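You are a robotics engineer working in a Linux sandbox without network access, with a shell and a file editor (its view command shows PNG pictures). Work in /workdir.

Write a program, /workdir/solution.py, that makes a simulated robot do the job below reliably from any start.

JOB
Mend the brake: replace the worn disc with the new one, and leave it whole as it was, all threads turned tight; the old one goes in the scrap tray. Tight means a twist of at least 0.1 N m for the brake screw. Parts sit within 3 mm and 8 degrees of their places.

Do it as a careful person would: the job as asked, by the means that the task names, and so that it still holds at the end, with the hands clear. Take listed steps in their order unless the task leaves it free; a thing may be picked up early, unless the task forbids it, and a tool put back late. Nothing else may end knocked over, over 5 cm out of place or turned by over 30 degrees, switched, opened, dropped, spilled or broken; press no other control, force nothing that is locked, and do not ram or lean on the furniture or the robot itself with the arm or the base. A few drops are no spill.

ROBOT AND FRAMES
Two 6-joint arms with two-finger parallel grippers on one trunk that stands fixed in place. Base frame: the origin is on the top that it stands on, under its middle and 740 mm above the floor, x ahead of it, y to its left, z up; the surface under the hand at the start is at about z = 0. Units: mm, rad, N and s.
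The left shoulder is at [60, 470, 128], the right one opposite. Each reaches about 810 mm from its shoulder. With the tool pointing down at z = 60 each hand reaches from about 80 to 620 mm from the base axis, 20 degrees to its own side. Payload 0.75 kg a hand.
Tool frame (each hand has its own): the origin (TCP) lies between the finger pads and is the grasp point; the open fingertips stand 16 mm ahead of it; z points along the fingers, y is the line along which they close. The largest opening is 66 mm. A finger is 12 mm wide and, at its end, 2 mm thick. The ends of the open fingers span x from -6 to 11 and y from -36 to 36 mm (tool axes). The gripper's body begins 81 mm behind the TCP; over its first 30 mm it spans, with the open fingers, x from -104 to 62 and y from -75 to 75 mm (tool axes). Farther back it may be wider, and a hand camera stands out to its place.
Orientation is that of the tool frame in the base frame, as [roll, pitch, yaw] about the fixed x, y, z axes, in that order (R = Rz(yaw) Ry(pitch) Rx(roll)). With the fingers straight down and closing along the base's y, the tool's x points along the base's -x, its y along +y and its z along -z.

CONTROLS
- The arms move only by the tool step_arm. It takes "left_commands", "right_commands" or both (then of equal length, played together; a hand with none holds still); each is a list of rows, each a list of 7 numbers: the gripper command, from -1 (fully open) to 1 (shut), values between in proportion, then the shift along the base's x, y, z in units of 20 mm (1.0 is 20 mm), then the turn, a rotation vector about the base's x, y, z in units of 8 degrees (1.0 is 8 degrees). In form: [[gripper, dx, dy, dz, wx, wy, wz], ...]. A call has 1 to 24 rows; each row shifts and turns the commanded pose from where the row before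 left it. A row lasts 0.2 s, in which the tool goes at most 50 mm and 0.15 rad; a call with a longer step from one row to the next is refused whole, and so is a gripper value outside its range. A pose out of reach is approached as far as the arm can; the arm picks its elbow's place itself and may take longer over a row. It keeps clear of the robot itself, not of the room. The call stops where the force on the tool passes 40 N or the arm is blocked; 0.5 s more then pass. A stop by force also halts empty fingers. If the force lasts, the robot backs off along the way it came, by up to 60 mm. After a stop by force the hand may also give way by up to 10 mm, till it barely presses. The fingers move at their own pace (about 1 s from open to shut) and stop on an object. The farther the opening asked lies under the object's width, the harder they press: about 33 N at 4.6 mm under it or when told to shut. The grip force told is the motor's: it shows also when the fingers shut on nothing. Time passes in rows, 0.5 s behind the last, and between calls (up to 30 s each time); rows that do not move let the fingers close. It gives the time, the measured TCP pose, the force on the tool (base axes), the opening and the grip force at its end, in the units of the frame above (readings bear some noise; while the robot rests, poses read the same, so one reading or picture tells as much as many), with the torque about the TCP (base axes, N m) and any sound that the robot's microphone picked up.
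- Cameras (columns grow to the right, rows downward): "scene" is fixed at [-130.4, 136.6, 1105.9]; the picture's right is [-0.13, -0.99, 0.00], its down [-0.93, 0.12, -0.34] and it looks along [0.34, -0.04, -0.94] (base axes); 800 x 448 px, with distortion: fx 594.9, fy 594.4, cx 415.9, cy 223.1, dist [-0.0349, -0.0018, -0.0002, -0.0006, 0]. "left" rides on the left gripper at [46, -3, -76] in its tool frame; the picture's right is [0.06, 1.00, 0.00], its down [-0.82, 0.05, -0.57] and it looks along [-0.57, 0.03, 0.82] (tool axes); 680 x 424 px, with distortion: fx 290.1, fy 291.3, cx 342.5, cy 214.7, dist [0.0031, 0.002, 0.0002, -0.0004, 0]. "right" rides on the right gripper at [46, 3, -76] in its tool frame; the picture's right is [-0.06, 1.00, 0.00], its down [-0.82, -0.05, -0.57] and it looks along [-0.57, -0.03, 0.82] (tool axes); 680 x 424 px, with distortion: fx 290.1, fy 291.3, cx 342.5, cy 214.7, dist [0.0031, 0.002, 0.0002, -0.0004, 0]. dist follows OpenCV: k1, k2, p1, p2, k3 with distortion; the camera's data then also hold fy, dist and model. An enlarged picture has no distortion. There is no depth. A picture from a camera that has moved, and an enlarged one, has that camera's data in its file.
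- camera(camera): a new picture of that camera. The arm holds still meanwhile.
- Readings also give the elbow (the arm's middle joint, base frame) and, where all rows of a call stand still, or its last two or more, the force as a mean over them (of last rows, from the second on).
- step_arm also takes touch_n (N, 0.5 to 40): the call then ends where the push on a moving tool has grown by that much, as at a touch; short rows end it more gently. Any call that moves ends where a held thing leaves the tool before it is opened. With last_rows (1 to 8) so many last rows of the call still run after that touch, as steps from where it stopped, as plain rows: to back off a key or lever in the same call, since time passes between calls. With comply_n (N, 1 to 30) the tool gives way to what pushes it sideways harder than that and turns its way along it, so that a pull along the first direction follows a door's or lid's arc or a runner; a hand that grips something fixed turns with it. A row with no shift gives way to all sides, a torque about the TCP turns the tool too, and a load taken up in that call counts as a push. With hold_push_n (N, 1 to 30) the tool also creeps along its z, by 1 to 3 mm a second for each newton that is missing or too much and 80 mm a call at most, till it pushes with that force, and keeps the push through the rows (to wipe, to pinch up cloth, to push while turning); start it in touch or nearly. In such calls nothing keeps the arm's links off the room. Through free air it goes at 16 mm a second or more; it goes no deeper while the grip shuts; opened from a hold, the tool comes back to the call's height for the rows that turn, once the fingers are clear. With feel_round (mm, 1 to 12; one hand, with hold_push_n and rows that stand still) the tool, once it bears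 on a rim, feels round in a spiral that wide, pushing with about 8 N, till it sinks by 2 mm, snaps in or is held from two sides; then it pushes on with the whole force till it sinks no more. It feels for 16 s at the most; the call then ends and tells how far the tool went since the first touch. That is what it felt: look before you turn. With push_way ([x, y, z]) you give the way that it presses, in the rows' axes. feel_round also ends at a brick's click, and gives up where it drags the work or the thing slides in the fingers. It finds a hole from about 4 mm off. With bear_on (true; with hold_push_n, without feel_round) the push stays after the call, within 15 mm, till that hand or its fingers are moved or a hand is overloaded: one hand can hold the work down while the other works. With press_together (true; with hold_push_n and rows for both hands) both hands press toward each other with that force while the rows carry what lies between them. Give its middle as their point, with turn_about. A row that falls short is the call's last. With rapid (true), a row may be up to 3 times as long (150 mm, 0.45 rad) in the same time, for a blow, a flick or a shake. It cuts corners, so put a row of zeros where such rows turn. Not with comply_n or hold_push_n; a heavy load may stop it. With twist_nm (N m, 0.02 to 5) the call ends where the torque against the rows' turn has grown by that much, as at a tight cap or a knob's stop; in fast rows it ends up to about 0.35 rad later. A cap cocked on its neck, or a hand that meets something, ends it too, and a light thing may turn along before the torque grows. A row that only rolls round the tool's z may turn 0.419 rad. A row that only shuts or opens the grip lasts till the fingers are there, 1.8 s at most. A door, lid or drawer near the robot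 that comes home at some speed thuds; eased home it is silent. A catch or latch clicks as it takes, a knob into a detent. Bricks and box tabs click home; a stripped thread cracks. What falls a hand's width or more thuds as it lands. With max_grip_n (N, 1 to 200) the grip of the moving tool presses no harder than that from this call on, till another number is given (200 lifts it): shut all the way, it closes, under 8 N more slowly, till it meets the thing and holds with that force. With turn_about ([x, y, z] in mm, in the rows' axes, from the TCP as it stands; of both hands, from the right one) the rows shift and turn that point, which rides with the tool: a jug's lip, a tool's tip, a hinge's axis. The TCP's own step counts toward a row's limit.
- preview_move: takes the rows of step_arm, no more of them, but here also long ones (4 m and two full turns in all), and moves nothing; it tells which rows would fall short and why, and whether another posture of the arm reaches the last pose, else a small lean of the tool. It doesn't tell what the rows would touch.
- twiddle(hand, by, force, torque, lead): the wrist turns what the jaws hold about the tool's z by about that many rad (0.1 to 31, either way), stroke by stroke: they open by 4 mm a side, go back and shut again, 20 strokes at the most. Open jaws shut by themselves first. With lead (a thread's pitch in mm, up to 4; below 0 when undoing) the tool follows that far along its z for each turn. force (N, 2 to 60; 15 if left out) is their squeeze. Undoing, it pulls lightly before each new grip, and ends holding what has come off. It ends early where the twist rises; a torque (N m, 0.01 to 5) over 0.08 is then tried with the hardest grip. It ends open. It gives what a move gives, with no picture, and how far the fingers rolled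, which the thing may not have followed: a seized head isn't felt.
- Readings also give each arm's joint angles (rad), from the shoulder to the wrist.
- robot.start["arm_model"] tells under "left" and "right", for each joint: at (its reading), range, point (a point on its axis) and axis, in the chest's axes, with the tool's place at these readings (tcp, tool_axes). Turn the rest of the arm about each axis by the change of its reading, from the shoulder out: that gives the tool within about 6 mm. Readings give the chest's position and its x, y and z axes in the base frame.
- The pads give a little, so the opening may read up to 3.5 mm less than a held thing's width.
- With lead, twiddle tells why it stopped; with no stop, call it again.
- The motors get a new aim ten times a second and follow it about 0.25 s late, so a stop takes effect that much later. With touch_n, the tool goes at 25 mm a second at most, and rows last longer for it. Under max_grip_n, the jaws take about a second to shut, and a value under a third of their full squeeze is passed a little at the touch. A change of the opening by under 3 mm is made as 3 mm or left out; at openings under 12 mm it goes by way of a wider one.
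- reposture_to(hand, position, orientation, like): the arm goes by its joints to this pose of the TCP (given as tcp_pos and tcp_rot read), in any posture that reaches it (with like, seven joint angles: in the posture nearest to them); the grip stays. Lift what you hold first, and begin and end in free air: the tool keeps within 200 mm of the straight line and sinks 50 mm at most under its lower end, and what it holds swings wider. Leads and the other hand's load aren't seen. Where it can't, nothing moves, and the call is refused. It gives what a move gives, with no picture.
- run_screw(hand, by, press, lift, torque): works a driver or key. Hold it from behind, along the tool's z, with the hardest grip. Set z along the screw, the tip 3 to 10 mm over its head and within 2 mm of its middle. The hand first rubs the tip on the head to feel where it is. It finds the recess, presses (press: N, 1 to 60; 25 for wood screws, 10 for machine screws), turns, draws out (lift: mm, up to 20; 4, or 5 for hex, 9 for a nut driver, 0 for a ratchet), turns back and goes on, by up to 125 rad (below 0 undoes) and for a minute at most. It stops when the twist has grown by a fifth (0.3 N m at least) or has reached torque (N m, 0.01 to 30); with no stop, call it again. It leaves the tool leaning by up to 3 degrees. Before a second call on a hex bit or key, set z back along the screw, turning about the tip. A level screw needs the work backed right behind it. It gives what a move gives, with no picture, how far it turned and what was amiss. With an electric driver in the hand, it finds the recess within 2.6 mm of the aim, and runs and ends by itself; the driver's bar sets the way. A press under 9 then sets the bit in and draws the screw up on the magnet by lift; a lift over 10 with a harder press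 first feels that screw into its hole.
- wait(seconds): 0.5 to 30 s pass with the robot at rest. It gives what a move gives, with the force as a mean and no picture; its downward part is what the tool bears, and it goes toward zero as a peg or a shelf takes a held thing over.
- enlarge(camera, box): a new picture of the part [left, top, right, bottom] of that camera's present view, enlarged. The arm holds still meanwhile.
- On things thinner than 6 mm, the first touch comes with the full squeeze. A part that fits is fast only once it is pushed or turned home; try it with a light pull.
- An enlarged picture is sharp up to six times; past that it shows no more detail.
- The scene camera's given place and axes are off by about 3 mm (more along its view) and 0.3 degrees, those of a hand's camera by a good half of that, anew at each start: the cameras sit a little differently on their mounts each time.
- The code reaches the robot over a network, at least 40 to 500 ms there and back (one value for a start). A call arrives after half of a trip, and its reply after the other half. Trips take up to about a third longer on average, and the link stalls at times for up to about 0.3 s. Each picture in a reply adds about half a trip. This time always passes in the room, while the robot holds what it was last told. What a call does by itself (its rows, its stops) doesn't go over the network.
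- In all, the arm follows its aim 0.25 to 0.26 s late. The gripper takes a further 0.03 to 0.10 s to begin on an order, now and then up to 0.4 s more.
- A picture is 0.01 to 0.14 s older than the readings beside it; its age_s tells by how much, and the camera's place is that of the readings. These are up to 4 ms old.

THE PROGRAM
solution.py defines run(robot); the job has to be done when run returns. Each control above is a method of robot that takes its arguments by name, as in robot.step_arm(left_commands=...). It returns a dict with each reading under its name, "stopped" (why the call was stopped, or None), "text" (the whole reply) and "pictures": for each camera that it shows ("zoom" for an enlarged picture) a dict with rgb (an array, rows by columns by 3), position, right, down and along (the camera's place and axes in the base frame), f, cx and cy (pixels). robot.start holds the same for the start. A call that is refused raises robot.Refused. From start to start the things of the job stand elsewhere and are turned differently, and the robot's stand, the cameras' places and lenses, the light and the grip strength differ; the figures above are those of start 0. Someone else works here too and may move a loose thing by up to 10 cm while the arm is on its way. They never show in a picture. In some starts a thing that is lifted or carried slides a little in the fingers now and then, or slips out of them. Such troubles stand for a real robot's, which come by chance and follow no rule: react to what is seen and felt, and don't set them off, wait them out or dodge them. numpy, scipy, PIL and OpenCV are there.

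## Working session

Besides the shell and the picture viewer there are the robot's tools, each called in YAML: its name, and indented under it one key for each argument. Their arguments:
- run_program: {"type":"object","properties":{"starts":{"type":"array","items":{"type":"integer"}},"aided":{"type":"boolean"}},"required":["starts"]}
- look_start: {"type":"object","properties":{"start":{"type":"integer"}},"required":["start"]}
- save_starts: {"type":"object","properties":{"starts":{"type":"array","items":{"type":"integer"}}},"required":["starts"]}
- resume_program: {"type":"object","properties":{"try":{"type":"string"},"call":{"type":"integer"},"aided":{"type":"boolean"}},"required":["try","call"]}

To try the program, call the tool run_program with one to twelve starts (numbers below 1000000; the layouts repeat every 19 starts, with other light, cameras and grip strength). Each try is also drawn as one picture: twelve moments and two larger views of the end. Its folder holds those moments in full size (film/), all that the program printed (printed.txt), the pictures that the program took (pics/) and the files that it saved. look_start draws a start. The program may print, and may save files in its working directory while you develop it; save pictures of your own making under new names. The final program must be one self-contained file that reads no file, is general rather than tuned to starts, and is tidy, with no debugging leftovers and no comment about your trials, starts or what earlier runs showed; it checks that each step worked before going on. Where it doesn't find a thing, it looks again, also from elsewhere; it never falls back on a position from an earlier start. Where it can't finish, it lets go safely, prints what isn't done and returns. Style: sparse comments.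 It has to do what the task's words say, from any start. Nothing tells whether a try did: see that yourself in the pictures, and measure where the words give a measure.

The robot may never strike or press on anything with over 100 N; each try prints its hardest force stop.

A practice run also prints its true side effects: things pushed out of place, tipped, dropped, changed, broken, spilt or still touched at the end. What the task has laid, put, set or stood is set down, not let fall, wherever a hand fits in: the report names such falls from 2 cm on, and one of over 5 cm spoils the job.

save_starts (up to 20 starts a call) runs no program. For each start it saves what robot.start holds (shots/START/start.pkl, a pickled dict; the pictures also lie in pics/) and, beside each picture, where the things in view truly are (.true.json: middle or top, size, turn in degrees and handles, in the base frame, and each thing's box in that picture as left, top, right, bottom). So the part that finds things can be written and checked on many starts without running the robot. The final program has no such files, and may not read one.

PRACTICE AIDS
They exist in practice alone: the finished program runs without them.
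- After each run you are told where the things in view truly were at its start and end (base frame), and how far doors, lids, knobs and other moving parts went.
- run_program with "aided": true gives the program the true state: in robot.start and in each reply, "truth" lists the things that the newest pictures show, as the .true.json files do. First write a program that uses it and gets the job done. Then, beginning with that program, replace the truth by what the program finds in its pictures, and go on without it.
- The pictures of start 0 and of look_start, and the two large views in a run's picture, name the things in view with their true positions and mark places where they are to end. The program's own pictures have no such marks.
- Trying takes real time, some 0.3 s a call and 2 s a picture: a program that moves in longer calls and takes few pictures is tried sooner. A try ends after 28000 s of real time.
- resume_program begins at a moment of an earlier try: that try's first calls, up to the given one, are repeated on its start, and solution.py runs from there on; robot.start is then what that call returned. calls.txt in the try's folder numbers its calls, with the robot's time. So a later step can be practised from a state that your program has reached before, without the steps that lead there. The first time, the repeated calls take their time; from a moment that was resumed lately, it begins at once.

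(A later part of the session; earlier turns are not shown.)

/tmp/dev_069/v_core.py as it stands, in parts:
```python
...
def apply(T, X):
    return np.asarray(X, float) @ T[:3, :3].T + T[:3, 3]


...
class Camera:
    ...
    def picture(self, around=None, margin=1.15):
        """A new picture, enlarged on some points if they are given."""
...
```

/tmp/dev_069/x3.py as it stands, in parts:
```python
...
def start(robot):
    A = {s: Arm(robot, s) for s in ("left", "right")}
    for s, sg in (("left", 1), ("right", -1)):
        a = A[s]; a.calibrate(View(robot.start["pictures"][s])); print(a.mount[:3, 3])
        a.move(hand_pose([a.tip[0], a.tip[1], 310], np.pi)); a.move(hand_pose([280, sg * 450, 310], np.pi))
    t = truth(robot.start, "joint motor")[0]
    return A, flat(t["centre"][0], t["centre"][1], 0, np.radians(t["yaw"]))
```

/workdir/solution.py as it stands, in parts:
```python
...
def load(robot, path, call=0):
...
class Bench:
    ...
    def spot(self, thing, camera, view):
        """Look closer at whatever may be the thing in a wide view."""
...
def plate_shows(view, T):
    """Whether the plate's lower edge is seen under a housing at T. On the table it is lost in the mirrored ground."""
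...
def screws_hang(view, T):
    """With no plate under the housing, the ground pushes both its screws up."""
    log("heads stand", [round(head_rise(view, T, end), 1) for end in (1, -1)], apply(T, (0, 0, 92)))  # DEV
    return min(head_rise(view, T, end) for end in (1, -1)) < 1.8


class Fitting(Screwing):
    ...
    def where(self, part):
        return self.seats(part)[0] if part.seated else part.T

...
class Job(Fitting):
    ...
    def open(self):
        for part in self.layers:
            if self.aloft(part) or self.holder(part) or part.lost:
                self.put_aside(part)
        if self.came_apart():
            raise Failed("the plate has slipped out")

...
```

```bash
cd /workdir; grep -n "class View" -A48 dev/v_core.py; cat > dev/t40.py <<'E'
"""Run the real search code on saved start pictures (enlarge is emulated)."""
import sys, pickle, os, json; os.chdir('/tmp'); sys.path.insert(0,'/workdir'); sys.dont_write_bytecode=True
import numpy as np, cv2
import solution as S
from solution import *
S.log=lambda *a,**k:None
class R:
    class Refused(Exception): pass
    def __init__(s,k): s.start=pickle.load(open(f'/workdir/shots/{k}/start.pkl','rb')); s._n=0
    def camera(s,camera): return dict(pictures={camera:s.start['pictures'][camera]})
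    def enlarge(s,camera,box):
        p=dict(s.start['pictures'][camera]); l,t,r,b=box; h,w=p['rgb'].shape[:2]; k=w/(r-l)
        K=np.array([[p['f'],0,p['cx']],[0,p.get('fy',p['f']),p['cy']],[0,0,1]]); K2=np.array([[p['f']*k,0,(p['cx']-l)*k],[0,p['f']*k,(p['cy']-t)*k],[0,0,1]])
        m=cv2.initUndistortRectifyMap(K,np.array(p.get('dist',[0]*5),float),None,K2,(w,h),cv2.CV_32FC1)
        q={n:p[n] for n in ('position','right','down','along')}; q.update(rgb=cv2.remap(p['rgb'],*m,cv2.INTER_CUBIC),f=K2[0,0],cx=K2[0,2],cy=K2[1,2])
        return dict(pictures={'zoom':q})
for k in sys.argv[1:]:
    j=Job(R(k)); v=j.scene.picture(); out=[]
    for t in (j.motor,j.tray,j.driver,j.new):
        t.lost=True; ok=j.spot(t,j.scene,v); out.append((t.name,np.round(t.middle) if ok else None))
    if j.motor.T is not None:
        for t in (j.worn,j.plate,j.cover,j.housing):
            t.T=j.where(t); t.lost=True; out.append((t.name,j.spot(t,j.scene,v)))
        c=j.scene.picture(apply(j.motor.T,j.cover.corners),2); out+=[screws_hang(c,j.motor.T),plate_shows(c,j.motor.T)]
    print(k,*out,flush=True)
E
python dev/t40.py 0 3 80 2>&1 | cut -c1-400
```

```text
154:class View:
155-    """A picture with its lens; T is the camera's pose."""
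156-
157-    def __init__(self, pic):
158-        self.rgb = np.ascontiguousarray(pic["rgb"][..., :3]).astype(np.uint8)
159-        self.h, self.w = self.rgb.shape[:2]
160-        self.f = np.array([pic["f"], pic.get("fy", pic["f"])], float)
161-        self.c = np.array([pic["cx"], pic["cy"]], float)
162-        self.dist = np.array(pic.get("dist", np.zeros(5)), float)
163-        axes = np.c_[pic["right"], pic["down"], pic["along"]]
164-        self.T = pose(pic["position"], Rotation.from_matrix(axes).as_matrix())
165-        self.tone = cv2.GaussianBlur(np.sqrt(self.rgb.astype(np.float32) * 255 + 800), (0, 0), 0.7)
166-        self.blind = np.zeros((self.h, self.w), np.uint8)
167-
168-    def project(self, P):
169-        P = np.atleast_2d(P)
170-        x, y = (P[:, :2] / np.maximum(P[:, 2:], 1e-3)).T
171-        k1, k2, p1, p2, k3 = self.dist
172-        r = np.minimum(x * x + y * y, 3.0)
173-        s = 1 + r * (k1 + r * (k2 + r * k3))
174-        return np.c_[x * s + 2 * p1 * x * y + p2 * (r + 2 * x * x),
175-                     y * s + p1 * (r + 2 * y * y) + 2 * p2 * x * y] * self.f + self.c
176-
177-    def rays(self, uv):
178-        uv = np.atleast_2d(uv).astype(float)
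179-        P = np.c_[(uv - self.c) / self.f, np.ones(len(uv))]
180-        for _ in range(5):
181-            P[:, :2] += (uv - self.project(P)) / self.f
182-        return P
183-
184-    def pixels(self, X):
185-        return self.project(apply(inv(self.T), X))
186-
187-    def on_level(self, uv, z):
188-        d = self.rays(uv) @ self.T[:3, :3].T
189-        return self.T[:3, 3] + d * ((z - self.T[2, 3]) / np.minimum(d[:, 2], -1e-3))[:, None]
190-
191-    def inside(self, uv, margin=0):
192-        ok = np.all((uv >= margin) & (uv <= np.array([self.w, self.h]) - 1 - margin), axis=1)
193-        at = uv[ok].round().astype(int)
194-        ok[ok] = self.blind[at[:, 1], at[:, 0]] == 0
195-        return ok
196-
197-    def sample(self, image, uv):
198-        maps = uv.astype(np.float32).reshape(len(uv), -1, 2)
199-        out = cv2.remap(image, maps, None, cv2.INTER_LINEAR, borderMode=cv2.BORDER_REPLICATE)
200-        return out.reshape(uv.shape[:-1] + image.shape[2:])
201-
202-    def from_above(self, point, half):
0 ('motor', None) ('tray', array([ 110., -257.,   25.])) ('driver', array([192., 308.,  17.])) ('new disc', None)
3 ('motor', array([164., 101.,  90.])) ('tray', array([114., 284.,  25.])) ('driver', array([  10., -277.,   23.])) ('new disc', None) ('worn disc', False) ('plate', False) ('cover', False) ('housing', False) True False
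80 ('motor', None) ('tray', None) ('driver', array([118., 272.,  19.])) ('new disc', None)
```

```bash
cd /workdir; cp solution.py /tmp/sol_069.py; rm -rf /tmp/dev_069; cp -r dev /tmp/dev_069
```

```text
(no output)
```

run_program:
  starts: [95,96,97,98,99,119,101,102,104,105,107,112]
  aided: true

```text
start 95: the program ran to its end; ended at 1146 s after 740 calls; force stops 0; side effects: none; picture: runs/072_start95/film.png
truly, at the start (base frame, mm): joint motor middle [146.0, -77.0, 52.0], turned -109.0 degrees; new disc middle [15.0, 154.0, 13.0], turned -54.0 degrees; pressure plate middle [146.0, -77.0, 88.0], turned -109.0 degrees; green magnet housing middle [146.0, -77.0, 102.0], turned -109.0 degrees; scrap tray top [114.0, -255.0, 4.0], turned -97.0 degrees; cross screwdriver middle [205.0, 261.0, 24.0], turned -78.0 degrees; red hose plug middle [147.0, 692.0, 16.0], turned 0.0 degrees; repair board middle [127.0, 245.0, 9.0], turned -78.0 degrees; scrap tray middle [114.0, -255.0, 15.0], turned -97.0 degrees; green hose plug middle [106.0, 692.0, 16.0], turned 0.0 degrees; blue hose plug middle [65.0, 692.0, 16.0], turned 0.0 degrees
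truly, at the end (base frame, mm): joint motor middle [146.0, -77.0, 52.0], turned -109.0 degrees; new disc middle [145.0, -78.0, 80.0], turned -19.0 degrees; pressure plate middle [146.0, -78.0, 88.0], turned -109.0 degrees; green magnet housing middle [145.0, -78.0, 102.0], turned -109.0 degrees; brake screw middle [156.0, -45.0, 96.0], turned 124.0 degrees; brake screw middle [135.0, -109.0, 96.0], turned -79.0 degrees; worn disc middle [116.0, -253.0, 8.0], turned -97.0 degrees; scrap tray top [118.0, -250.0, 4.0], turned -97.0 degrees; cross screwdriver middle [206.0, 258.0, 24.0], turned -79.0 degrees; scrap tray middle [118.0, -250.0, 15.0], turned -97.0 degrees; red hose plug middle [147.0, 692.0, 16.0], turned 0.0 degrees; repair board middle [127.0, 245.0, 9.0], turned -78.0 degrees; green hose plug middle [106.0, 692.0, 16.0], turned 0.0 degrees; blue hose plug middle [65.0, 692.0, 16.0], turned 0.0 degrees
saved step1 at 20 t 30.3
saved step2 at 215 t 363.7
saved step3 at 288 t 500.7
saved step4 at 324 t 565.4
saved step5 at 356 t 614.0
saved step6 at 403 t 673.3
saved step7 at 454 t 745.8
saved step8 at 707 t 1089.1
saved step9 at 740 t 1145.6
The brake is mended.

start 96: the program ran to its end; ended at 1344 s after 973 calls; force stops 0; side effects: none; picture: runs/072_start96/film.png
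truly, at the start (base frame, mm): joint motor middle [253.0, -59.0, 52.0], turned -100.0 degrees; new disc middle [9.0, 98.0, 10.0], turned -153.0 degrees; pressure plate middle [253.0, -59.0, 88.0], turned -100.0 degrees; green magnet housing middle [253.0, -59.0, 102.0], turned -100.0 degrees; brake screw middle [259.0, -26.0, 96.0], turned -100.0 degrees; brake screw middle [248.0, -93.0, 96.0], turned -100.0 degrees; scrap tray top [133.0, -247.0, 4.0], turned -110.0 degrees; brake leaflet middle [470.0, 19.0, 133.0], turned -83.0 degrees; cross screwdriver middle [205.0, 253.0, 24.0], turned -78.0 degrees; scrap tray middle [133.0, -247.0, 15.0], turned -110.0 degrees; repair board middle [127.0, 236.0, 9.0], turned -78.0 degrees
truly, at the end (base frame, mm): joint motor middle [253.0, -59.0, 52.0], turned -100.0 degrees; pressure plate middle [253.0, -60.0, 88.0], turned -100.0 degrees; green magnet housing middle [253.0, -60.0, 102.0], turned -101.0 degrees; brake screw middle [259.0, -26.0, 96.0], turned 18.0 degrees; brake screw middle [248.0, -93.0, 96.0], turned 108.0 degrees; worn disc middle [124.0, -256.0, 8.0], turned -110.0 degrees; scrap tray top [127.0, -246.0, 4.0], turned -110.0 degrees; cross screwdriver middle [204.0, 248.0, 24.0], turned -78.0 degrees; scrap tray middle [127.0, -246.0, 15.0], turned -110.0 degrees; repair board middle [127.0, 236.0, 9.0], turned -78.0 degrees; red hose plug middle [147.0, 692.0, 16.0], turned 0.0 degrees; green hose plug middle [106.0, 692.0, 16.0], turned 0.0 degrees; blue hose plug middle [65.0, 692.0, 16.0], turned 0.0 degrees
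saved step1 at 20 t 28.5
   !! 47.7 stopped in row 5 (left hand): the held thing left the tool; the commanded pose is now the measured one []
undoing the screws: the driver slipped out of the hand
undoing the screws: the bit does not stay on a screw
undoing the screws: the bit does not stay on a screw
undoing the screws: the bit does not stay on a screw
saved step2 at 480 t 622.9
laying the driver down: the new disc was missed
saved step3 at 566 t 775.0
saved step4 at 607 t 844.9
saved step5 at 641 t 892.2
saved step6 at 699 t 958.6
saved step7 at 752 t 1024.5
saved step8 at 919 t 1258.6
   !! 1302.7 stopped in row 5 (left hand): the held thing left the tool; the commanded pose is now the measured one []
putting the driver back: the driver slipped out of the hand
saved step9 at 973 t 1344.1
The brake is mended.

start 97: the program ran to its end; ended at 964 s after 646 calls; force stops 0; side effects: none; picture: runs/072_start97/film.png
truly, at the start (base frame, mm): joint motor middle [189.0, -61.0, 52.0], turned -55.0 degrees; new disc middle [77.0, 192.0, 13.0], turned -90.0 degrees; pressure plate middle [189.0, -61.0, 88.0], turned -55.0 degrees; green magnet housing middle [189.0, -61.0, 102.0], turned -55.0 degrees; scrap tray top [138.0, -269.0, 4.0], turned -99.0 degrees; cross screwdriver middle [230.0, 270.0, 24.0], turned -74.0 degrees; repair board middle [153.0, 248.0, 9.0], turned -74.0 degrees; red hose plug middle [147.0, 692.0, 16.0], turned 0.0 degrees; scrap tray middle [138.0, -269.0, 15.0], turned -99.0 degrees; blue hose plug middle [65.0, 692.0, 16.0], turned 0.0 degrees
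truly, at the end (base frame, mm): joint motor middle [189.0, -61.0, 52.0], turned -55.0 degrees; new disc middle [189.0, -62.0, 80.0], turned -55.0 degrees; pressure plate middle [189.0, -62.0, 88.0], turned -55.0 degrees; green magnet housing middle [189.0, -62.0, 102.0], turned -55.0 degrees; brake screw middle [208.0, -89.0, 96.0], turned 28.0 degrees; worn disc middle [135.0, -265.0, 8.0], turned 82.0 degrees; scrap tray top [134.0, -263.0, 4.0], turned -99.0 degrees; cross screwdriver middle [230.0, 268.0, 24.0], turned -75.0 degrees; repair board middle [153.0, 248.0, 9.0], turned -74.0 degrees; scrap tray middle [134.0, -263.0, 15.0], turned -99.0 degrees; red hose plug middle [147.0, 692.0, 16.0], turned 0.0 degrees; green hose plug middle [106.0, 692.0, 16.0], turned 0.0 degrees; blue hose plug middle [65.0, 692.0, 16.0], turned 0.0 degrees
saved step1 at 20 t 29.6
saved step2 at 224 t 346.5
saved step3 at 254 t 397.5
saved step4 at 291 t 456.3
saved step5 at 320 t 497.2
fitting the new disc: the new disc is not where it was
saved step6 at 389 t 591.6
saved step7 at 434 t 652.8
saved step8 at 614 t 906.6
saved step9 at 646 t 963.7
The brake is mended.

start 98: the program ran to its end; ended at 1040 s after 683 calls; force stops 0; side effects: none; picture: runs/072_start98/film.png
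truly, at the start (base frame, mm): joint motor middle [163.0, 96.0, 52.0], turned 98.0 degrees; new disc middle [177.0, -72.0, 12.0], turned -47.0 degrees; pressure plate middle [163.0, 96.0, 88.0], turned 98.0 degrees; green magnet housing middle [163.0, 96.0, 102.0], turned 98.0 degrees; scrap tray top [113.0, 279.0, 4.0], turned 111.0 degrees; green hose plug middle [144.0, -642.0, 16.0], turned 180.0 degrees; red hose plug middle [103.0, -642.0, 16.0], turned 180.0 degrees; scrap tray middle [113.0, 279.0, 15.0], turned 111.0 degrees
truly, at the end (base frame, mm): joint motor middle [163.0, 96.0, 52.0], turned 98.0 degrees; pressure plate middle [163.0, 96.0, 88.0], turned 99.0 degrees; green magnet housing middle [164.0, 96.0, 102.0], turned 99.0 degrees; brake screw middle [168.0, 63.0, 96.0], turned 117.0 degrees; brake screw middle [158.0, 130.0, 96.0], turned -67.0 degrees; worn disc middle [109.0, 276.0, 8.0], turned 9.0 degrees; scrap tray top [112.0, 273.0, 4.0], turned 111.0 degrees; yellow hose plug middle [226.0, -642.0, 16.0], turned 180.0 degrees; blue hose plug middle [185.0, -642.0, 16.0], turned 180.0 degrees; green hose plug middle [144.0, -642.0, 16.0], turned 180.0 degrees; red hose plug middle [103.0, -642.0, 16.0], turned 180.0 degrees; scrap tray middle [112.0, 273.0, 15.0], turned 111.0 degrees; repair board middle [76.0, -214.0, 9.0], turned 105.0 degrees
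saved step1 at 20 t 30.0
saved step2 at 229 t 372.2
saved step3 at 264 t 438.5
saved step4 at 294 t 491.3
saved step5 at 324 t 536.6
saved step6 at 377 t 604.9
saved step7 at 443 t 686.0
saved step8 at 649 t 981.6
saved step9 at 683 t 1040.1
The brake is mended.

start 99: the program ran to its end; ended at 960 s after 541 calls; force stops 0; side effects: none; picture: runs/072_start99/film.png
truly, at the start (base frame, mm): joint motor middle [125.0, 18.0, 52.0], turned -95.0 degrees; new disc middle [-32.0, 234.0, 13.0], turned 162.0 degrees; pressure plate middle [125.0, 18.0, 88.0], turned -95.0 degrees; green magnet housing middle [125.0, 18.0, 102.0], turned -95.0 degrees; brake screw middle [122.0, -16.0, 96.0], turned -95.0 degrees; worn disc middle [125.0, 18.0, 80.0], turned -95.0 degrees; scrap tray top [12.0, -242.0, 4.0], turned -110.0 degrees; brake leaflet middle [379.0, 23.0, 133.0], turned -94.0 degrees; cross screwdriver middle [103.0, 225.0, 24.0], turned -102.0 degrees; scrap tray middle [12.0, -242.0, 15.0], turned -110.0 degrees; repair board middle [25.0, 242.0, 9.0], turned -102.0 degrees
truly, at the end (base frame, mm): joint motor middle [125.0, 18.0, 52.0], turned -95.0 degrees; new disc middle [194.0, 143.0, 4.0], turned -145.0 degrees; pressure plate middle [125.0, 18.0, 88.0], turned -95.0 degrees; green magnet housing middle [125.0, 18.0, 102.0], turned -95.0 degrees; brake screw middle [128.0, 52.0, 100.0], turned 162.0 degrees; brake screw middle [122.0, -15.0, 100.0], turned 91.0 degrees; worn disc middle [125.0, 18.0, 80.0], turned -95.0 degrees; scrap tray top [12.0, -242.0, 4.0], turned -110.0 degrees; cross screwdriver middle [327.0, -520.0, 13.0], turned 63.0 degrees; repair board middle [25.0, 242.0, 9.0], turned -102.0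 degrees
saved step1 at 26 t 42.2
saved step2 at 219 t 343.2
   !! 405.0 stopped in row 12 (right hand): the held thing left the tool; the commanded pose is now the measured one ['heard: thud']
laying the driver down: the driver slipped out of the hand
laying the driver down: the driver is not where it should be
laying the driver down: the driver is not where it should be
laying the driver down: the driver is not where it should be
laying the driver down: the driver is not where it should be
laying the driver down: the driver is not where it should be
laying the driver down: the driver is not where it should be
Not done: laying the driver down; taking the cover off; putting the worn disc in the scrap tray; fitting the new disc; putting the cover back; tightening the screws; putting the driver back

start 119: the program ran to its end; ended at 1225 s after 672 calls; force stops 0; side effects: none; picture: runs/072_start119/film.png
truly, at the start (base frame, mm): joint motor middle [165.0, -39.0, 52.0], turned -108.0 degrees; new disc middle [17.0, 151.0, 13.0], turned -48.0 degrees; pressure plate middle [165.0, -39.0, 88.0], turned -108.0 degrees; green magnet housing middle [165.0, -39.0, 102.0], turned -108.0 degrees; scrap tray top [48.0, -288.0, 4.0], turned -90.0 degrees; brake leaflet middle [383.0, -84.0, 133.0], turned -83.0 degrees; scrap tray middle [48.0, -288.0, 15.0], turned -90.0 degrees; cross screwdriver middle [152.0, 212.0, 24.0], turned -82.0 degrees; hose chart middle [416.0, 870.0, 133.0], turned -90.0 degrees
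truly, at the end (base frame, mm): joint motor middle [165.0, -39.0, 52.0], turned -108.0 degrees; pressure plate middle [165.0, -39.0, 88.0], turned -108.0 degrees; green magnet housing middle [165.0, -39.0, 102.0], turned -108.0 degrees; brake screw middle [175.0, -6.0, 96.0], turned 33.0 degrees; brake screw middle [154.0, -71.0, 96.0], turned 106.0 degrees; worn disc middle [47.0, -286.0, 8.0], turned -31.0 degrees; scrap tray top [49.0, -282.0, 4.0], turned -90.0 degrees; cross screwdriver middle [154.0, 211.0, 24.0], turned -82.0 degrees; red hose plug middle [97.0, 642.0, 16.0], turned 0.0 degrees; scrap tray middle [49.0, -282.0, 15.0], turned -90.0 degrees
saved step1 at 20 t 34.4
saved step2 at 212 t 408.3
saved step3 at 281 t 552.5
saved step4 at 317 t 616.7
saved step5 at 347 t 670.9
saved step6 at 394 t 738.9
saved step7 at 445 t 824.1
saved step8 at 635 t 1151.0
saved step9 at 672 t 1224.7
The brake is mended.

start 101: the program ran to its end; ended at 1219 s after 717 calls; force stops 0; side effects: none; picture: runs/072_start101/film.png
truly, at the start (base frame, mm): joint motor middle [230.0, 48.0, 52.0], turned 139.0 degrees; new disc middle [227.0, -175.0, 13.0], turned -97.0 degrees; pressure plate middle [230.0, 48.0, 88.0], turned 139.0 degrees; green magnet housing middle [230.0, 48.0, 102.0], turned 139.0 degrees; brake screw middle [256.0, 26.0, 96.0], turned 139.0 degrees; brake screw middle [204.0, 70.0, 96.0], turned 139.0 degrees; scrap tray top [172.0, 226.0, 4.0], turned 83.0 degrees; scrap tray middle [172.0, 226.0, 15.0], turned 83.0 degrees; repair board middle [163.0, -236.0, 9.0], turned 69.0 degrees; cross screwdriver middle [88.0, -208.0, 24.0], turned 69.0 degrees
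truly, at the end (base frame, mm): joint motor middle [230.0, 48.0, 52.0], turned 139.0 degrees; new disc middle [230.0, 48.0, 80.0], turned -131.0 degrees; pressure plate middle [230.0, 48.0, 88.0], turned 139.0 degrees; green magnet housing middle [230.0, 48.0, 102.0], turned 139.0 degrees; brake screw middle [256.0, 26.0, 96.0], turned -107.0 degrees; brake screw middle [204.0, 70.0, 96.0], turned -20.0 degrees; worn disc middle [171.0, 235.0, 8.0], turned -37.0 degrees; scrap tray top [171.0, 233.0, 4.0], turned 83.0 degrees; yellow hose plug middle [276.0, -692.0, 16.0], turned 180.0 degrees; blue hose plug middle [235.0, -692.0, 16.0], turned 180.0 degrees; repair board middle [163.0, -236.0, 9.0], turned 69.0 degrees; green hose plug middle [194.0, -692.0, 16.0], turned 180.0 degrees; scrap tray middle [171.0, 233.0, 15.0], turned 83.0 degrees; red hose plug middle [153.0, -692.0, 16.0], turned 180.0 degrees; cross screwdriver middle [90.0, -205.0, 24.0], turned 68.0 degrees
saved step1 at 20 t 33.9
saved step2 at 226 t 401.3
saved step3 at 259 t 467.9
saved step4 at 295 t 536.2
saved step5 at 332 t 601.1
fitting the new disc: the new disc is not where it was
saved step6 at 395 t 702.2
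saved step7 at 478 t 823.1
saved step8 at 682 t 1154.4
saved step9 at 717 t 1218.5
The brake is mended.

start 102: the program ran to its end; ended at 1629 s after 1066 calls; force stops 0; side effects: none; picture: runs/072_start102/film.png
truly, at the start (base frame, mm): joint motor middle [144.0, 2.0, 52.0], turned -140.0 degrees; new disc middle [39.0, 188.0, 13.0], turned 161.0 degrees; pressure plate middle [144.0, 2.0, 88.0], turned -140.0 degrees; green magnet housing middle [144.0, 2.0, 102.0], turned -140.0 degrees; brake screw middle [170.0, 24.0, 96.0], turned -140.0 degrees; brake screw middle [118.0, -19.0, 96.0], turned -140.0 degrees; worn disc middle [144.0, 2.0, 80.0], turned -140.0 degrees; brake leaflet middle [398.0, -69.0, 133.0], turned -94.0 degrees; cross screwdriver middle [181.0, 246.0, 24.0], turned -81.0 degrees; repair board middle [102.0, 233.0, 9.0], turned -81.0 degrees; scrap tray middle [61.0, -293.0, 15.0], turned -82.0 degrees
truly, at the end (base frame, mm): joint motor middle [144.0, 2.0, 52.0], turned -140.0 degrees; new disc middle [145.0, 2.0, 80.0], turned -140.0 degrees; pressure plate middle [144.0, 2.0, 88.0], turned -140.0 degrees; green magnet housing middle [144.0, 2.0, 102.0], turned -140.0 degrees; brake screw middle [170.0, 24.0, 96.0], turned -155.0 degrees; brake screw middle [118.0, -19.0, 96.0], turned 157.0 degrees; worn disc middle [61.0, -291.0, 8.0], turned -143.0 degrees; cross screwdriver middle [182.0, 244.0, 24.0], turned -82.0 degrees; repair board middle [102.0, 233.0, 9.0], turned -81.0 degrees; scrap tray middle [60.0, -290.0, 15.0], turned -82.0 degrees
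saved step1 at 32 t 66.8
saved step2 at 222 t 400.6
saved step3 at 251 t 453.7
saved step4 at 286 t 518.6
saved step5 at 326 t 583.5
saved step6 at 383 t 656.0
   !! 674.8 stopped in row 7 (left hand): the held thing left the tool; the commanded pose is now the measured one []
putting the cover back: the cover slipped out of the hand
   !! 726.8 stopped in row 4 (left hand): the held thing left the tool; the commanded pose is now the measured one []
putting the cover back: the cover slipped out of the hand
putting the cover back: the cover does not go on
   !! 1056.0 stopped in row 9 (left hand): the held thing left the tool; the commanded pose is now the measured one []
putting the cover back: the housing slipped out of the hand
saved step7 at 737 t 1157.4
saved step8 at 1033 t 1569.6
saved step9 at 1066 t 1628.4
The brake is mended.

start 104: the program ran to its end; ended at 1011 s after 722 calls; force stops 0; side effects: none; picture: runs/072_start104/film.png
truly, at the start (base frame, mm): joint motor middle [171.0, -14.0, 52.0], turned -129.0 degrees; new disc middle [82.0, 196.0, 13.0], turned 149.0 degrees; pressure plate middle [171.0, -14.0, 88.0], turned -129.0 degrees; green magnet housing middle [171.0, -14.0, 102.0], turned -129.0 degrees; brake screw middle [192.0, 13.0, 96.0], turned -129.0 degrees; scrap tray top [132.0, -247.0, 4.0], turned -94.0 degrees; brake leaflet middle [446.0, -2.0, 133.0], turned -82.0 degrees; cross screwdriver middle [224.0, 246.0, 24.0], turned -85.0 degrees; scrap tray middle [132.0, -247.0, 15.0], turned -94.0 degrees; repair board middle [145.0, 239.0, 9.0], turned -85.0 degrees
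truly, at the end (base frame, mm): joint motor middle [171.0, -14.0, 52.0], turned -129.0 degrees; new disc middle [171.0, -14.0, 80.0], turned 140.0 degrees; pressure plate middle [171.0, -13.0, 88.0], turned -129.0 degrees; green magnet housing middle [171.0, -14.0, 102.0], turned -129.0 degrees; brake screw middle [192.0, 13.0, 96.0], turned 1.0 degrees; brake screw middle [149.0, -40.0, 96.0], turned 110.0 degrees; worn disc middle [133.0, -252.0, 8.0], turned -94.0 degrees; scrap tray top [134.0, -252.0, 4.0], turned -94.0 degrees; cross screwdriver middle [222.0, 244.0, 24.0], turned -85.0 degrees; scrap tray middle [134.0, -252.0, 15.0], turned -94.0 degrees; repair board middle [145.0, 239.0, 9.0], turned -85.0 degrees; red hose plug middle [147.0, 692.0, 16.0], turned 0.0 degrees; green hose plug middle [106.0, 692.0, 16.0], turned 0.0 degrees; blue hose plug middle [65.0, 692.0, 16.0], turned 0.0 degrees
saved step1 at 20 t 30.9
   !! 205.2 stopped in row 6 (right hand): the torque grew by the amount asked; the commanded pose is now the measured one []
saved step2 at 240 t 369.0
saved step3 at 269 t 418.6
saved step4 at 306 t 479.4
saved step5 at 341 t 526.7
fitting the new disc: the new disc is not where it was
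saved step6 at 412 t 616.3
saved step7 at 466 t 677.3
saved step8 at 691 t 959.9
saved step9 at 722 t 1011.2
The brake is mended.

start 105: the program ran to its end; ended at 92 s after 64 calls; force stops 0; side effects: none; picture: runs/072_start105/film.png
truly, at the start (base frame, mm): joint motor middle [130.0, 51.0, 52.0], turned 68.0 degrees; new disc middle [60.0, -206.0, 13.0], turned 176.0 degrees; pressure plate middle [130.0, 51.0, 88.0], turned 68.0 degrees; green magnet housing middle [130.0, 51.0, 102.0], turned 68.0 degrees; brake screw middle [117.0, 19.0, 96.0], turned 68.0 degrees; brake screw middle [143.0, 82.0, 96.0], turned 68.0 degrees; scrap tray top [88.0, 235.0, 4.0], turned 85.0 degrees
truly, at the end (base frame, mm): joint motor middle [130.0, 51.0, 52.0], turned 68.0 degrees; new disc middle [60.0, -206.0, 13.0], turned 176.0 degrees; pressure plate middle [130.0, 51.0, 88.0], turned 68.0 degrees; green magnet housing middle [130.0, 51.0, 102.0], turned 68.0 degrees; brake screw middle [117.0, 19.0, 96.0], turned 68.0 degrees; brake screw middle [143.0, 82.0, 96.0], turned 68.0 degrees; scrap tray top [88.0, 235.0, 4.0], turned 85.0 degrees; yellow hose plug middle [176.0, -692.0, 16.0], turned 180.0 degrees; scrap tray middle [88.0, 235.0, 15.0], turned 85.0 degrees
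saved step1 at 20 t 30.8
   !! 54.9 stopped in row 4 (right hand): the held thing left the tool; the commanded pose is now the measured one []
undoing the screws: the driver slipped out of the hand
undoing the screws: the driver is out of reach
undoing the screws: the driver is out of reach
undoing the screws: the driver is out of reach
undoing the screws: the driver is out of reach
undoing the screws: the driver is out of reach
undoing the screws: the driver is out of reach
Not done: undoing the screws; laying the driver down; taking the cover off; putting the worn disc in the scrap tray; fitting the new disc; putting the cover back; tightening the screws; putting the driver back

start 107: the program ran to its end; ended at 1219 s after 728 calls; force stops 0; side effects: none; picture: runs/072_start107/film.png
truly, at the start (base frame, mm): joint motor middle [189.0, 84.0, 52.0], turned 120.0 degrees; new disc middle [290.0, -132.0, 13.0], turned -2.0 degrees; pressure plate middle [189.0, 84.0, 88.0], turned 120.0 degrees; green magnet housing middle [189.0, 84.0, 102.0], turned 120.0 degrees; brake screw middle [206.0, 55.0, 96.0], turned 120.0 degrees; brake screw middle [172.0, 113.0, 96.0], turned 120.0 degrees; worn disc middle [189.0, 84.0, 80.0], turned 120.0 degrees; scrap tray top [178.0, 250.0, 4.0], turned 93.0 degrees; yellow hose plug middle [276.0, -692.0, 16.0], turned 180.0 degrees; blue hose plug middle [235.0, -692.0, 16.0], turned 180.0 degrees; green hose plug middle [194.0, -692.0, 16.0], turned 180.0 degrees; scrap tray middle [178.0, 250.0, 15.0], turned 93.0 degrees; red hose plug middle [153.0, -692.0, 16.0], turned 180.0 degrees; repair board middle [170.0, -233.0, 9.0], turned 93.0 degrees; cross screwdriver middle [90.0, -238.0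, 24.0], turned 93.0 degrees
truly, at the end (base frame, mm): joint motor middle [190.0, 88.0, 52.0], turned 123.0 degrees; new disc middle [190.0, 88.0, 80.0], turned 123.0 degrees; pressure plate middle [190.0, 88.0, 88.0], turned 123.0 degrees; green magnet housing middle [190.0, 88.0, 102.0], turned 123.0 degrees; brake screw middle [208.0, 59.0, 96.0], turned 31.0 degrees; brake screw middle [171.0, 116.0, 96.0], turned 173.0 degrees; worn disc middle [177.0, 250.0, 8.0], turned 97.0 degrees; scrap tray top [178.0, 250.0, 4.0], turned 93.0 degrees; scrap tray middle [178.0, 250.0, 15.0], turned 93.0 degrees; yellow hose plug middle [276.0, -692.0, 16.0], turned 180.0 degrees; blue hose plug middle [235.0, -692.0, 16.0], turned 180.0 degrees; repair board middle [171.0, -233.0, 9.0], turned 93.0 degrees; green hose plug middle [194.0, -692.0, 16.0], turned 180.0 degrees; cross screwdriver middle [90.0, -238.0, 24.0], turned 92.0 degrees; red hose plug middle [153.0, -692.0, 16.0], turned 180.0 degrees
saved step1 at 20 t 30.7
saved step2 at 234 t 394.9
saved step3 at 304 t 529.7
saved step4 at 339 t 596.5
saved step5 at 379 t 668.5
saved step6 at 454 t 777.2
saved step7 at 506 t 858.3
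saved step8 at 695 t 1157.4
saved step9 at 728 t 1219.0
The brake is mended.

start 112: the program ran to its end; ended at 1022 s after 687 calls; force stops 0; side effects: none; picture: runs/072_start112/film.png
truly, at the start (base frame, mm): joint motor middle [179.0, -75.0, 52.0], turned -58.0 degrees; new disc middle [12.0, 89.0, 9.0], turned -27.0 degrees; pressure plate middle [179.0, -75.0, 88.0], turned -58.0 degrees; green magnet housing middle [179.0, -75.0, 102.0], turned -58.0 degrees; scrap tray top [122.0, -278.0, 4.0], turned -94.0 degrees; scrap tray middle [122.0, -278.0, 15.0], turned -94.0 degrees; cross screwdriver middle [223.0, 231.0, 24.0], turned -88.0 degrees; brake leaflet middle [429.0, -27.0, 133.0], turned -95.0 degrees
truly, at the end (base frame, mm): joint motor middle [179.0, -74.0, 52.0], turned -59.0 degrees; new disc middle [180.0, -75.0, 80.0], turned -58.0 degrees; pressure plate middle [179.0, -74.0, 88.0], turned -59.0 degrees; green magnet housing middle [179.0, -74.0, 102.0], turned -59.0 degrees; brake screw middle [161.0, -46.0, 96.0], turned 119.0 degrees; brake screw middle [197.0, -103.0, 96.0], turned 28.0 degrees; worn disc middle [119.0, -273.0, 8.0], turned 105.0 degrees; scrap tray top [118.0, -274.0, 4.0], turned -94.0 degrees; cross screwdriver middle [226.0, 227.0, 24.0], turned -89.0 degrees; scrap tray middle [118.0, -274.0, 15.0], turned -94.0 degrees; repair board middle [143.0, 228.0, 9.0], turned -88.0 degrees
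saved step1 at 24 t 42.1
saved step2 at 207 t 335.8
   !! 376.0 stopped in row 11 (left hand): the held thing left the tool; the commanded pose is now the measured one ['heard: thud']
laying the driver down: the new disc slipped out of the hand
saved step3 at 279 t 464.8
saved step4 at 310 t 519.7
saved step5 at 342 t 565.4
saved step6 at 407 t 639.0
saved step7 at 460 t 706.9
saved step8 at 654 t 964.3
saved step9 at 687 t 1021.7
The brake is mended.
```

```bash
cd /workdir; grep -n "saved step2" -A62 runs/072_start99/log.txt | grep -v '^\d*-  File\|^[0-9]*-    \(step\|self\|~\|return\|raise\|arm =\|\^\)' | cut -c1-200 | tail -48
```

```text
127:saved step2 at 219 t 343.2
128-plan new disc 6.18 left lean 52 cam [ 0.6   0.15 -0.79] [-30.07 242.01  15.  ]
129-plan new disc 6.18 left lean 52 cam [ 0.6   0.15 -0.79] [-30.07 242.01  15.  ]
130-plan new disc 6.25 left lean 52 cam [ 0.6   0.15 -0.79] [204. 156.   8.]
131-plan new disc 6.25 left lean 52 cam [ 0.6   0.15 -0.79] [204. 156.   8.]
132-  fit new disc 0.96 164 [-26.89 247.11  12.12] [ 3.18  5.1  -2.88] [-0.4   0.21  6.19]
133-  fit new disc 1.00 279 [-26.06 246.59  13.07] [ 0.83 -0.52  0.94] [0.06 0.04 1.9 ]
134-take new disc [ 0.3  -0.55  0.22] [0.01 0.32 0.21] [-0.1 -0.3  3.3] 374.1
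135-   gripped 44.5 [ 0.85 -0.72  0.21] [-0.01  0.08  0.28] [-0.59 -0.26  3.53]
136-   lifted [0. 0. 0.] [0. 0. 0.] [-0.59 -0.26  3.53]
137-  fit new disc 0.99 258 [-29.53 249.91  53.76] [-1.81 -0.01  0.54] [0.57 0.36 0.15]
138-       lower [ -2.23   2.24 -34.9 ] [-0.1 -1.   1.7] L 331 step 4.3 borne -0.9
139-       lower [ -0.8    1.03 -29.78] [ 0.2 -0.3  2.4] L 331 step 4.3 borne -0.2
140-       lower [  0.07  -0.5  -24.76] [-0.4  1.2  1.1] L 331 step 4.3 borne -1.5
141-       lower [  2.24  -1.35 -21.56] [-3.   1.7  4.4] L 331 step 4.3 borne 1.8
142-       lower [  2.3   -1.28 -21.61] [-3.   4.  10.1] L 331 step 4.3 borne 7.5
143-   down [ 2.3  -1.28  3.39] [-3.   4.  10.1]
144-  fit new disc 1.00 212 [202.4  158.06   3.63] [ 0.62  0.77 -0.97] [-1.56  0.66  0.18]
145-TROUBLE laying the driver down the driver slipped out of the hand 405.0
146-Traceback (most recent call last):
147-  File "solution.py", line 2088, in work
150-  File "solution.py", line 2014, in clear_hands
153-  File "solution.py", line 1410, in return_driver
155-          ~~~~~~~~~~~~~~^^^^^
156-  File "solution.py", line 1381, in pass_back
159-  File "solution.py", line 1151, in go
160-    arm.travel(T, level)
162-  File "solution.py", line 756, in travel
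163-    if self.play(aims[1:] + aims[-1:]) or np.linalg.norm(self.tip - tip_of(self.pose_at(last))) < 25:
164-       ~~~~~~~~~^^^^^^^^^^^^^^^^^^^^^^
165-  File "solution.py", line 661, in play
167-<run_path>.Failed: the driver slipped out of the hand
168-  fit motor 0.85 238 [124.14  21.04  94.27] [ 18.61 -12.86   4.27] [-0.22 -0.27  0.18]
169-  driver 0.35 39 7 [-103.32   15.39  141.71   -7.92   18.8    78.5 ] roll -8 w 65.8 492.3
170-TROUBLE laying the driver down the driver is not where it should be 492.3
171-Traceback (most recent call last):
172-  File "solution.py", line 2088, in work
175-  File "solution.py", line 2014, in clear_hands
178-  File "solution.py", line 1409, in return_driver
180-                                      ~~~~~~~~~~~~~~~~^^
181-  File "solution.py", line 1329, in pick_driver
182-    D = facing(self.see_driver(arm, D, 25), UP)
183-               ~~~~~~~~~~~~~~~^^^^^^^^^^^^
184-  File "solution.py", line 1267, in see_driver
186-<run_path>.Failed: the driver is not where it should be
187-  fit motor 0.85 238 [124.6   21.34  94.07] [ 19.06 -12.55   4.07] [-0.26 -0.2  -0.14]
188-  driver 0.34 38 7 [-101.44   17.31  141.5    -6.88   19.04   76.95] roll -7 w 65.8 581.1
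189-TROUBLE laying the driver down the driver is not where it should be 581.1grep: warning: stray \ before d
```

View /workdir/runs/072_start99/film.png

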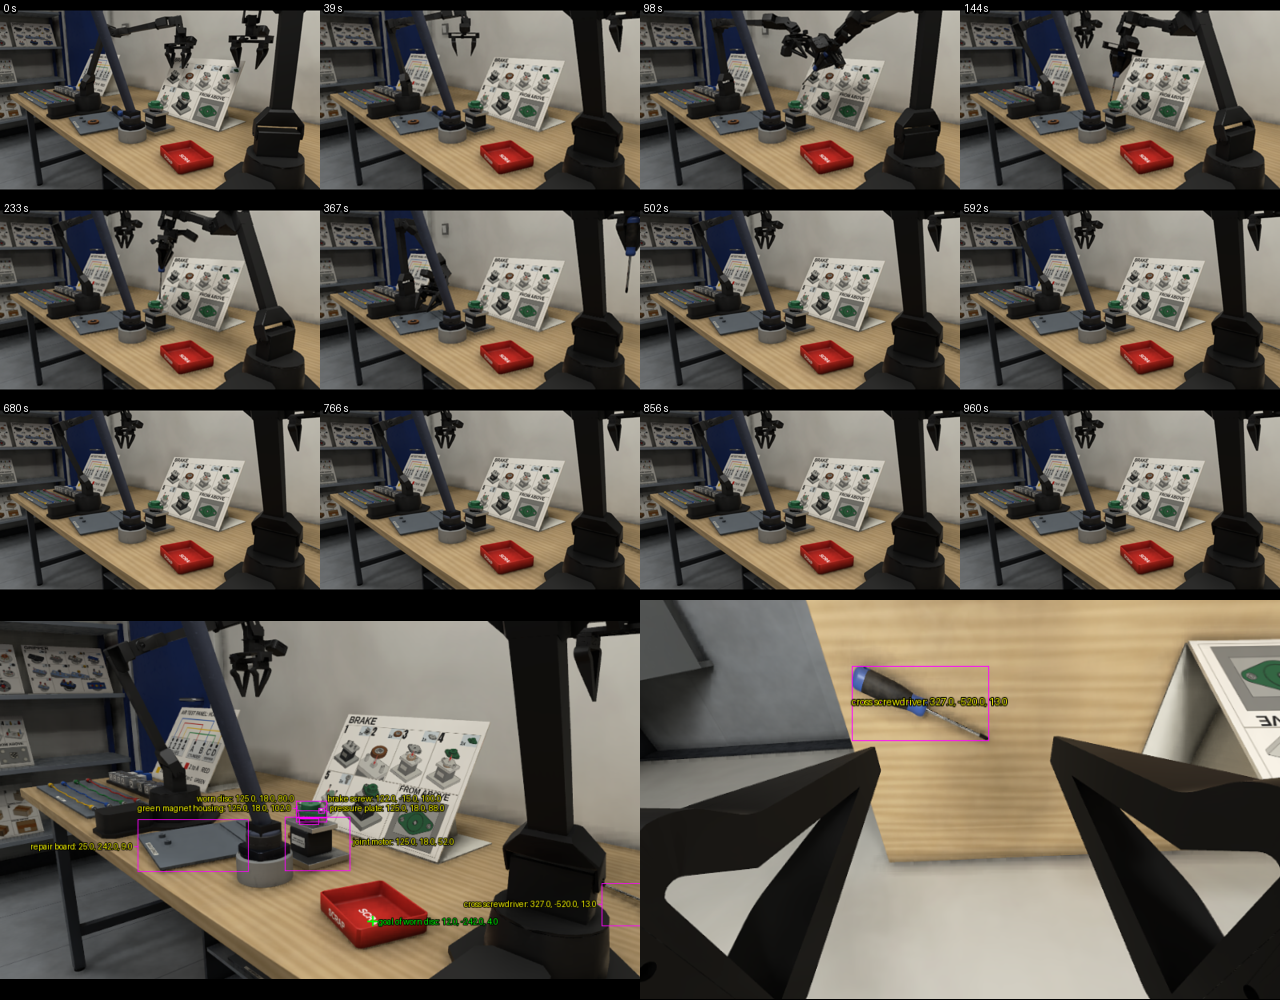

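View /workdir/runs/072_start105/film.png

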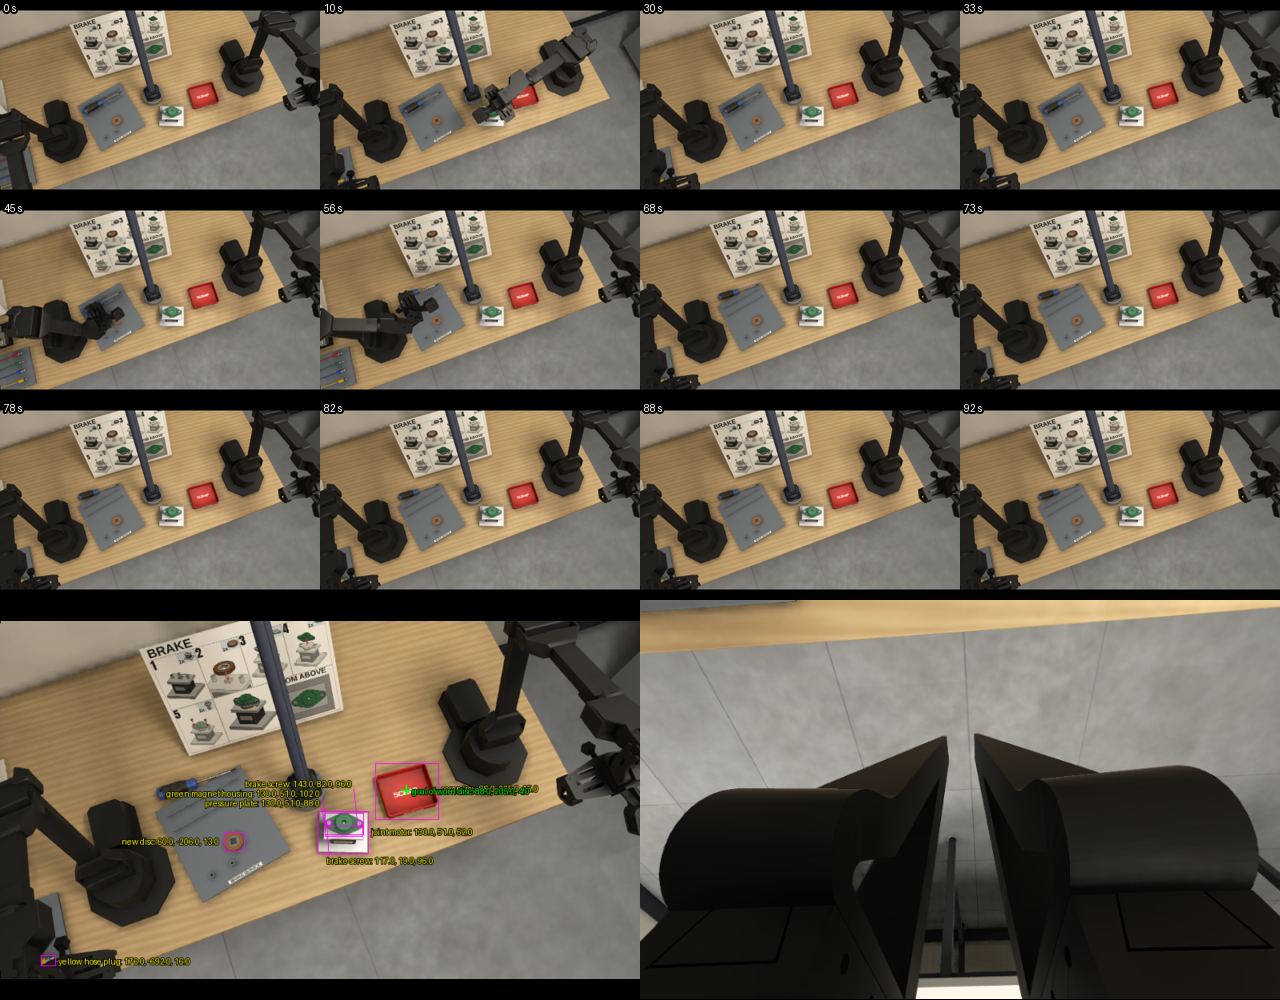

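```bash
cd /workdir; cat dev/note.py | head -30; cat dev/dbg.py | head -70; for f in runs/06[0-9]_*/log.txt runs/072*/log.txt; do awk -v f=$f '/TROUBLE.*slipped out of the hand/{t=$0; c=""; g=1; next} g&&/File "solution/{c=c" "$NF} g&&/Failed/{print substr(f,6,13), substr(t,9,90), "|", c; g=0}' $f; done | sed 's/ work//; s/ slipped out of the hand//; s/ play$//' | cut -c1-190
```

```text
import pickle, json  # DEV
np.set_printoptions(precision=2, suppress=True, linewidth=170)  # DEV
VERBOSE = [0]; LOG = []; MOVES = open("moves.txt", "w")
def note(arm, *a):
    if not a:
        LOG.append(dict(side=arm.side, t=arm.reply["clock"], aim=arm.solve(arm.aim, arm.q), q=arm.q, F=arm.force, M=np.array(arm.reply[arm.side+"_torque"]), J=arm.forward(arm.q, True)[1], tw=arm.twist, text=arm.reply["text"], w=arm.width, tip=arm.tip))
        d = LOG[-1]; print(d["side"][0], "%.1f" % d["t"], "c-q", (d["aim"] - d["q"]) * 1000, "q", np.round(d["q"] * 1000, 1), "bias", arm.bias * 1000, "F", d["F"], "tip", d["tip"], "w", d["w"], file=MOVES, flush=True)
        extra = [l for l in arm.reply["text"].split("\n") if not l.startswith(("left_", "right_", "clock", "chest", "left joints allow", "right joints allow", "stops so far"))]
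        if extra or arm.stopped:
            print("   !!", arm.reply["clock"], arm.stopped, [l for l in extra if arm.stopped is None or arm.stopped not in l])
    elif VERBOSE[0] or a[0] in ("unsettled", "lower"):
        log("      ", *a)
def show(arm, tag=""):
    print(tag, "t", arm.reply["clock"], "tip", arm.tip, "lean %.1f" % lean(arm.true), "F", arm.force, "tw %.2f" % arm.twist, "w", arm.width, arm.reply[arm.side + "_grasp_force"])
def truth(o, name):
    return [t for t in o["truth"] if t["name"] == name and "centre" in t]


import traceback
STOP = [False]; FIRST = [0]; TWIST = [0]; TWISTS = [0]
LOGF = open("log.txt", "w")
def log(*a): print(*a, file=LOGF, flush=True)
def true_screw(S):
    s = [t for t in truth(TRUTH[0], "brake screw") if np.linalg.norm(t["centre"][:2] - S[:2]) < 25] if "truth" in TRUTH[0] else []
    return (s[0]["centre"], s[0]["yaw"], s[0].get("tilt")) if s else None
TRUTH = [None]
class Spy:
    def __init__(self, robot): self.r = robot; self.start = robot.start; TRUTH[0] = robot.start; self.Refused = robot.Refused
    @property
    def _n(self): return self.r._n
    def __getattr__(self, k):
        f = getattr(self.r, k)
        def g(*a, **kw):
            o = f(*a, **kw)
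            if o.get("truth"): TRUTH[0] = o
            return o
        return g

SKIP = ("robot", "reply", "lens", "load", "guesses", "body")
def things_of(job): return {k: v for k, v in job.__dict__.items() if isinstance(v, Thing) and k != "busy"}
def save(name, job):
    state = {k: v for k, v in job.__dict__.items() if k not in ("robot", "arms", "scene", "steps") and not isinstance(v, Thing)}
    state["lost"] = [k for k, v in things_of(job).items() if v.lost]
    state["layers"] = [p.name for p in job.layers]; state["screws"] = [dict(s.__dict__) for s in job.screws]
    if state["rack"]: state["rack"] = (job.arms.index(state["rack"][0]),) + state["rack"][1:]
    arms = [({k: v for k, v in a.__dict__.items() if k not in SKIP}, [k for k, v in things_of(job).items() if v is a.load]) for a in job.arms]
    start = {k: v for k, v in job.robot.start.items()}
    pickle.dump((state, arms, {k: (v.T, getattr(v, "seated", None)) for k, v in things_of(job).items()}, start), open(name + ".pkl", "wb"))
    print("saved", name, "at", job.robot._n - 1 + BASE[0], "t", max(a.reply["clock"] for a in job.arms))
    log("saved", name, "at", job.robot._n - 1 + BASE[0], "t", max(a.reply["clock"] for a in job.arms))
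BASE = [0]
def load(robot, path, call=0):
    state, arms, things, start = pickle.load(open("/workdir/runs/" + path + ".pkl", "rb")); BASE[0] = call
    now = robot.start; robot = Spy(robot); robot.start = start
    job = Job(robot)
    job.layers[:] = [getattr(job, n) for n in state.pop("layers", ["cover"])]
    for s, d in zip(job.screws, state.pop("screws", [])): s.__dict__.update(d)
    for k in state.pop("lost", []): getattr(job, k).lost = True
    job.__dict__.update(state)
    if job.rack: job.rack = (job.arms[job.rack[0]],) + job.rack[1:]
    for k, T in things.items():
        getattr(job, k).T = T[0] if isinstance(T, tuple) else T
        getattr(job, k).seated = T[1]
    job.seat(job.worn, job.worn.seated)
    for a, (d, held) in zip(job.arms, arms):
        d.pop('bias', 0); a.__dict__.update(d); a.reply = now; a.load = getattr(job, held[0]) if held else None
        if a.side + "_tcp_pos" in now: a.take(now)
    return job
065_start43/l laying the driver down the new disc 427.9 |  clear_hands put_aside set_down go travel move
065_start45/l putting the worn disc in the scrap tray the worn disc 673.9 |  discard scrap go travel
065_start48/l undoing the screws the driver 49.6 |  loosen undo whirl stroke set_on fetch_driver pick_driver move
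066_start62/l laying the driver down the new disc 408.1 |  clear_hands put_aside take follow
066_start62/l laying the driver down the new disc 456.0 |  clear_hands put_aside set_down go travel move
066_start64/l putting the worn disc in the scrap tray the worn disc 564.8 |  discard scrap take follow
066_start64/l putting the worn disc in the scrap tray the worn disc 610.4 |  discard scrap go travel
066_start72/l undoing the screws the driver 99.3 |  loosen undo whirl stroke set_on fetch_driver pass_on go travel
068_start83/l putting the worn disc in the scrap tray the worn disc 714.4 |  discard scrap set_down go travel move
068_start83/l fitting the new disc the new disc 765.8 |  renew mount go travel
072_start102/ putting the cover back the cover 674.8 |  close mount take lift follow
072_start102/ putting the cover back the cover 726.8 |  close mount go travel
072_start102/ putting the cover back the housing 1056.0 |  close mount take lift follow
072_start105/ undoing the screws the driver 54.9 |  loosen undo whirl stroke set_on fetch_driver pass_on go travel
072_start112/ laying the driver down the new disc 376.0 |  clear_hands put_aside set_down go travel
072_start96/l undoing the screws the driver 47.7 |  loosen undo whirl stroke set_on fetch_driver pass_on go travel
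072_start96/l putting the driver back the driver 1302.7 |  return_driver go travel move
072_start99/l laying the driver down the driver 405.0 |  clear_hands return_driver pass_back go travel
```

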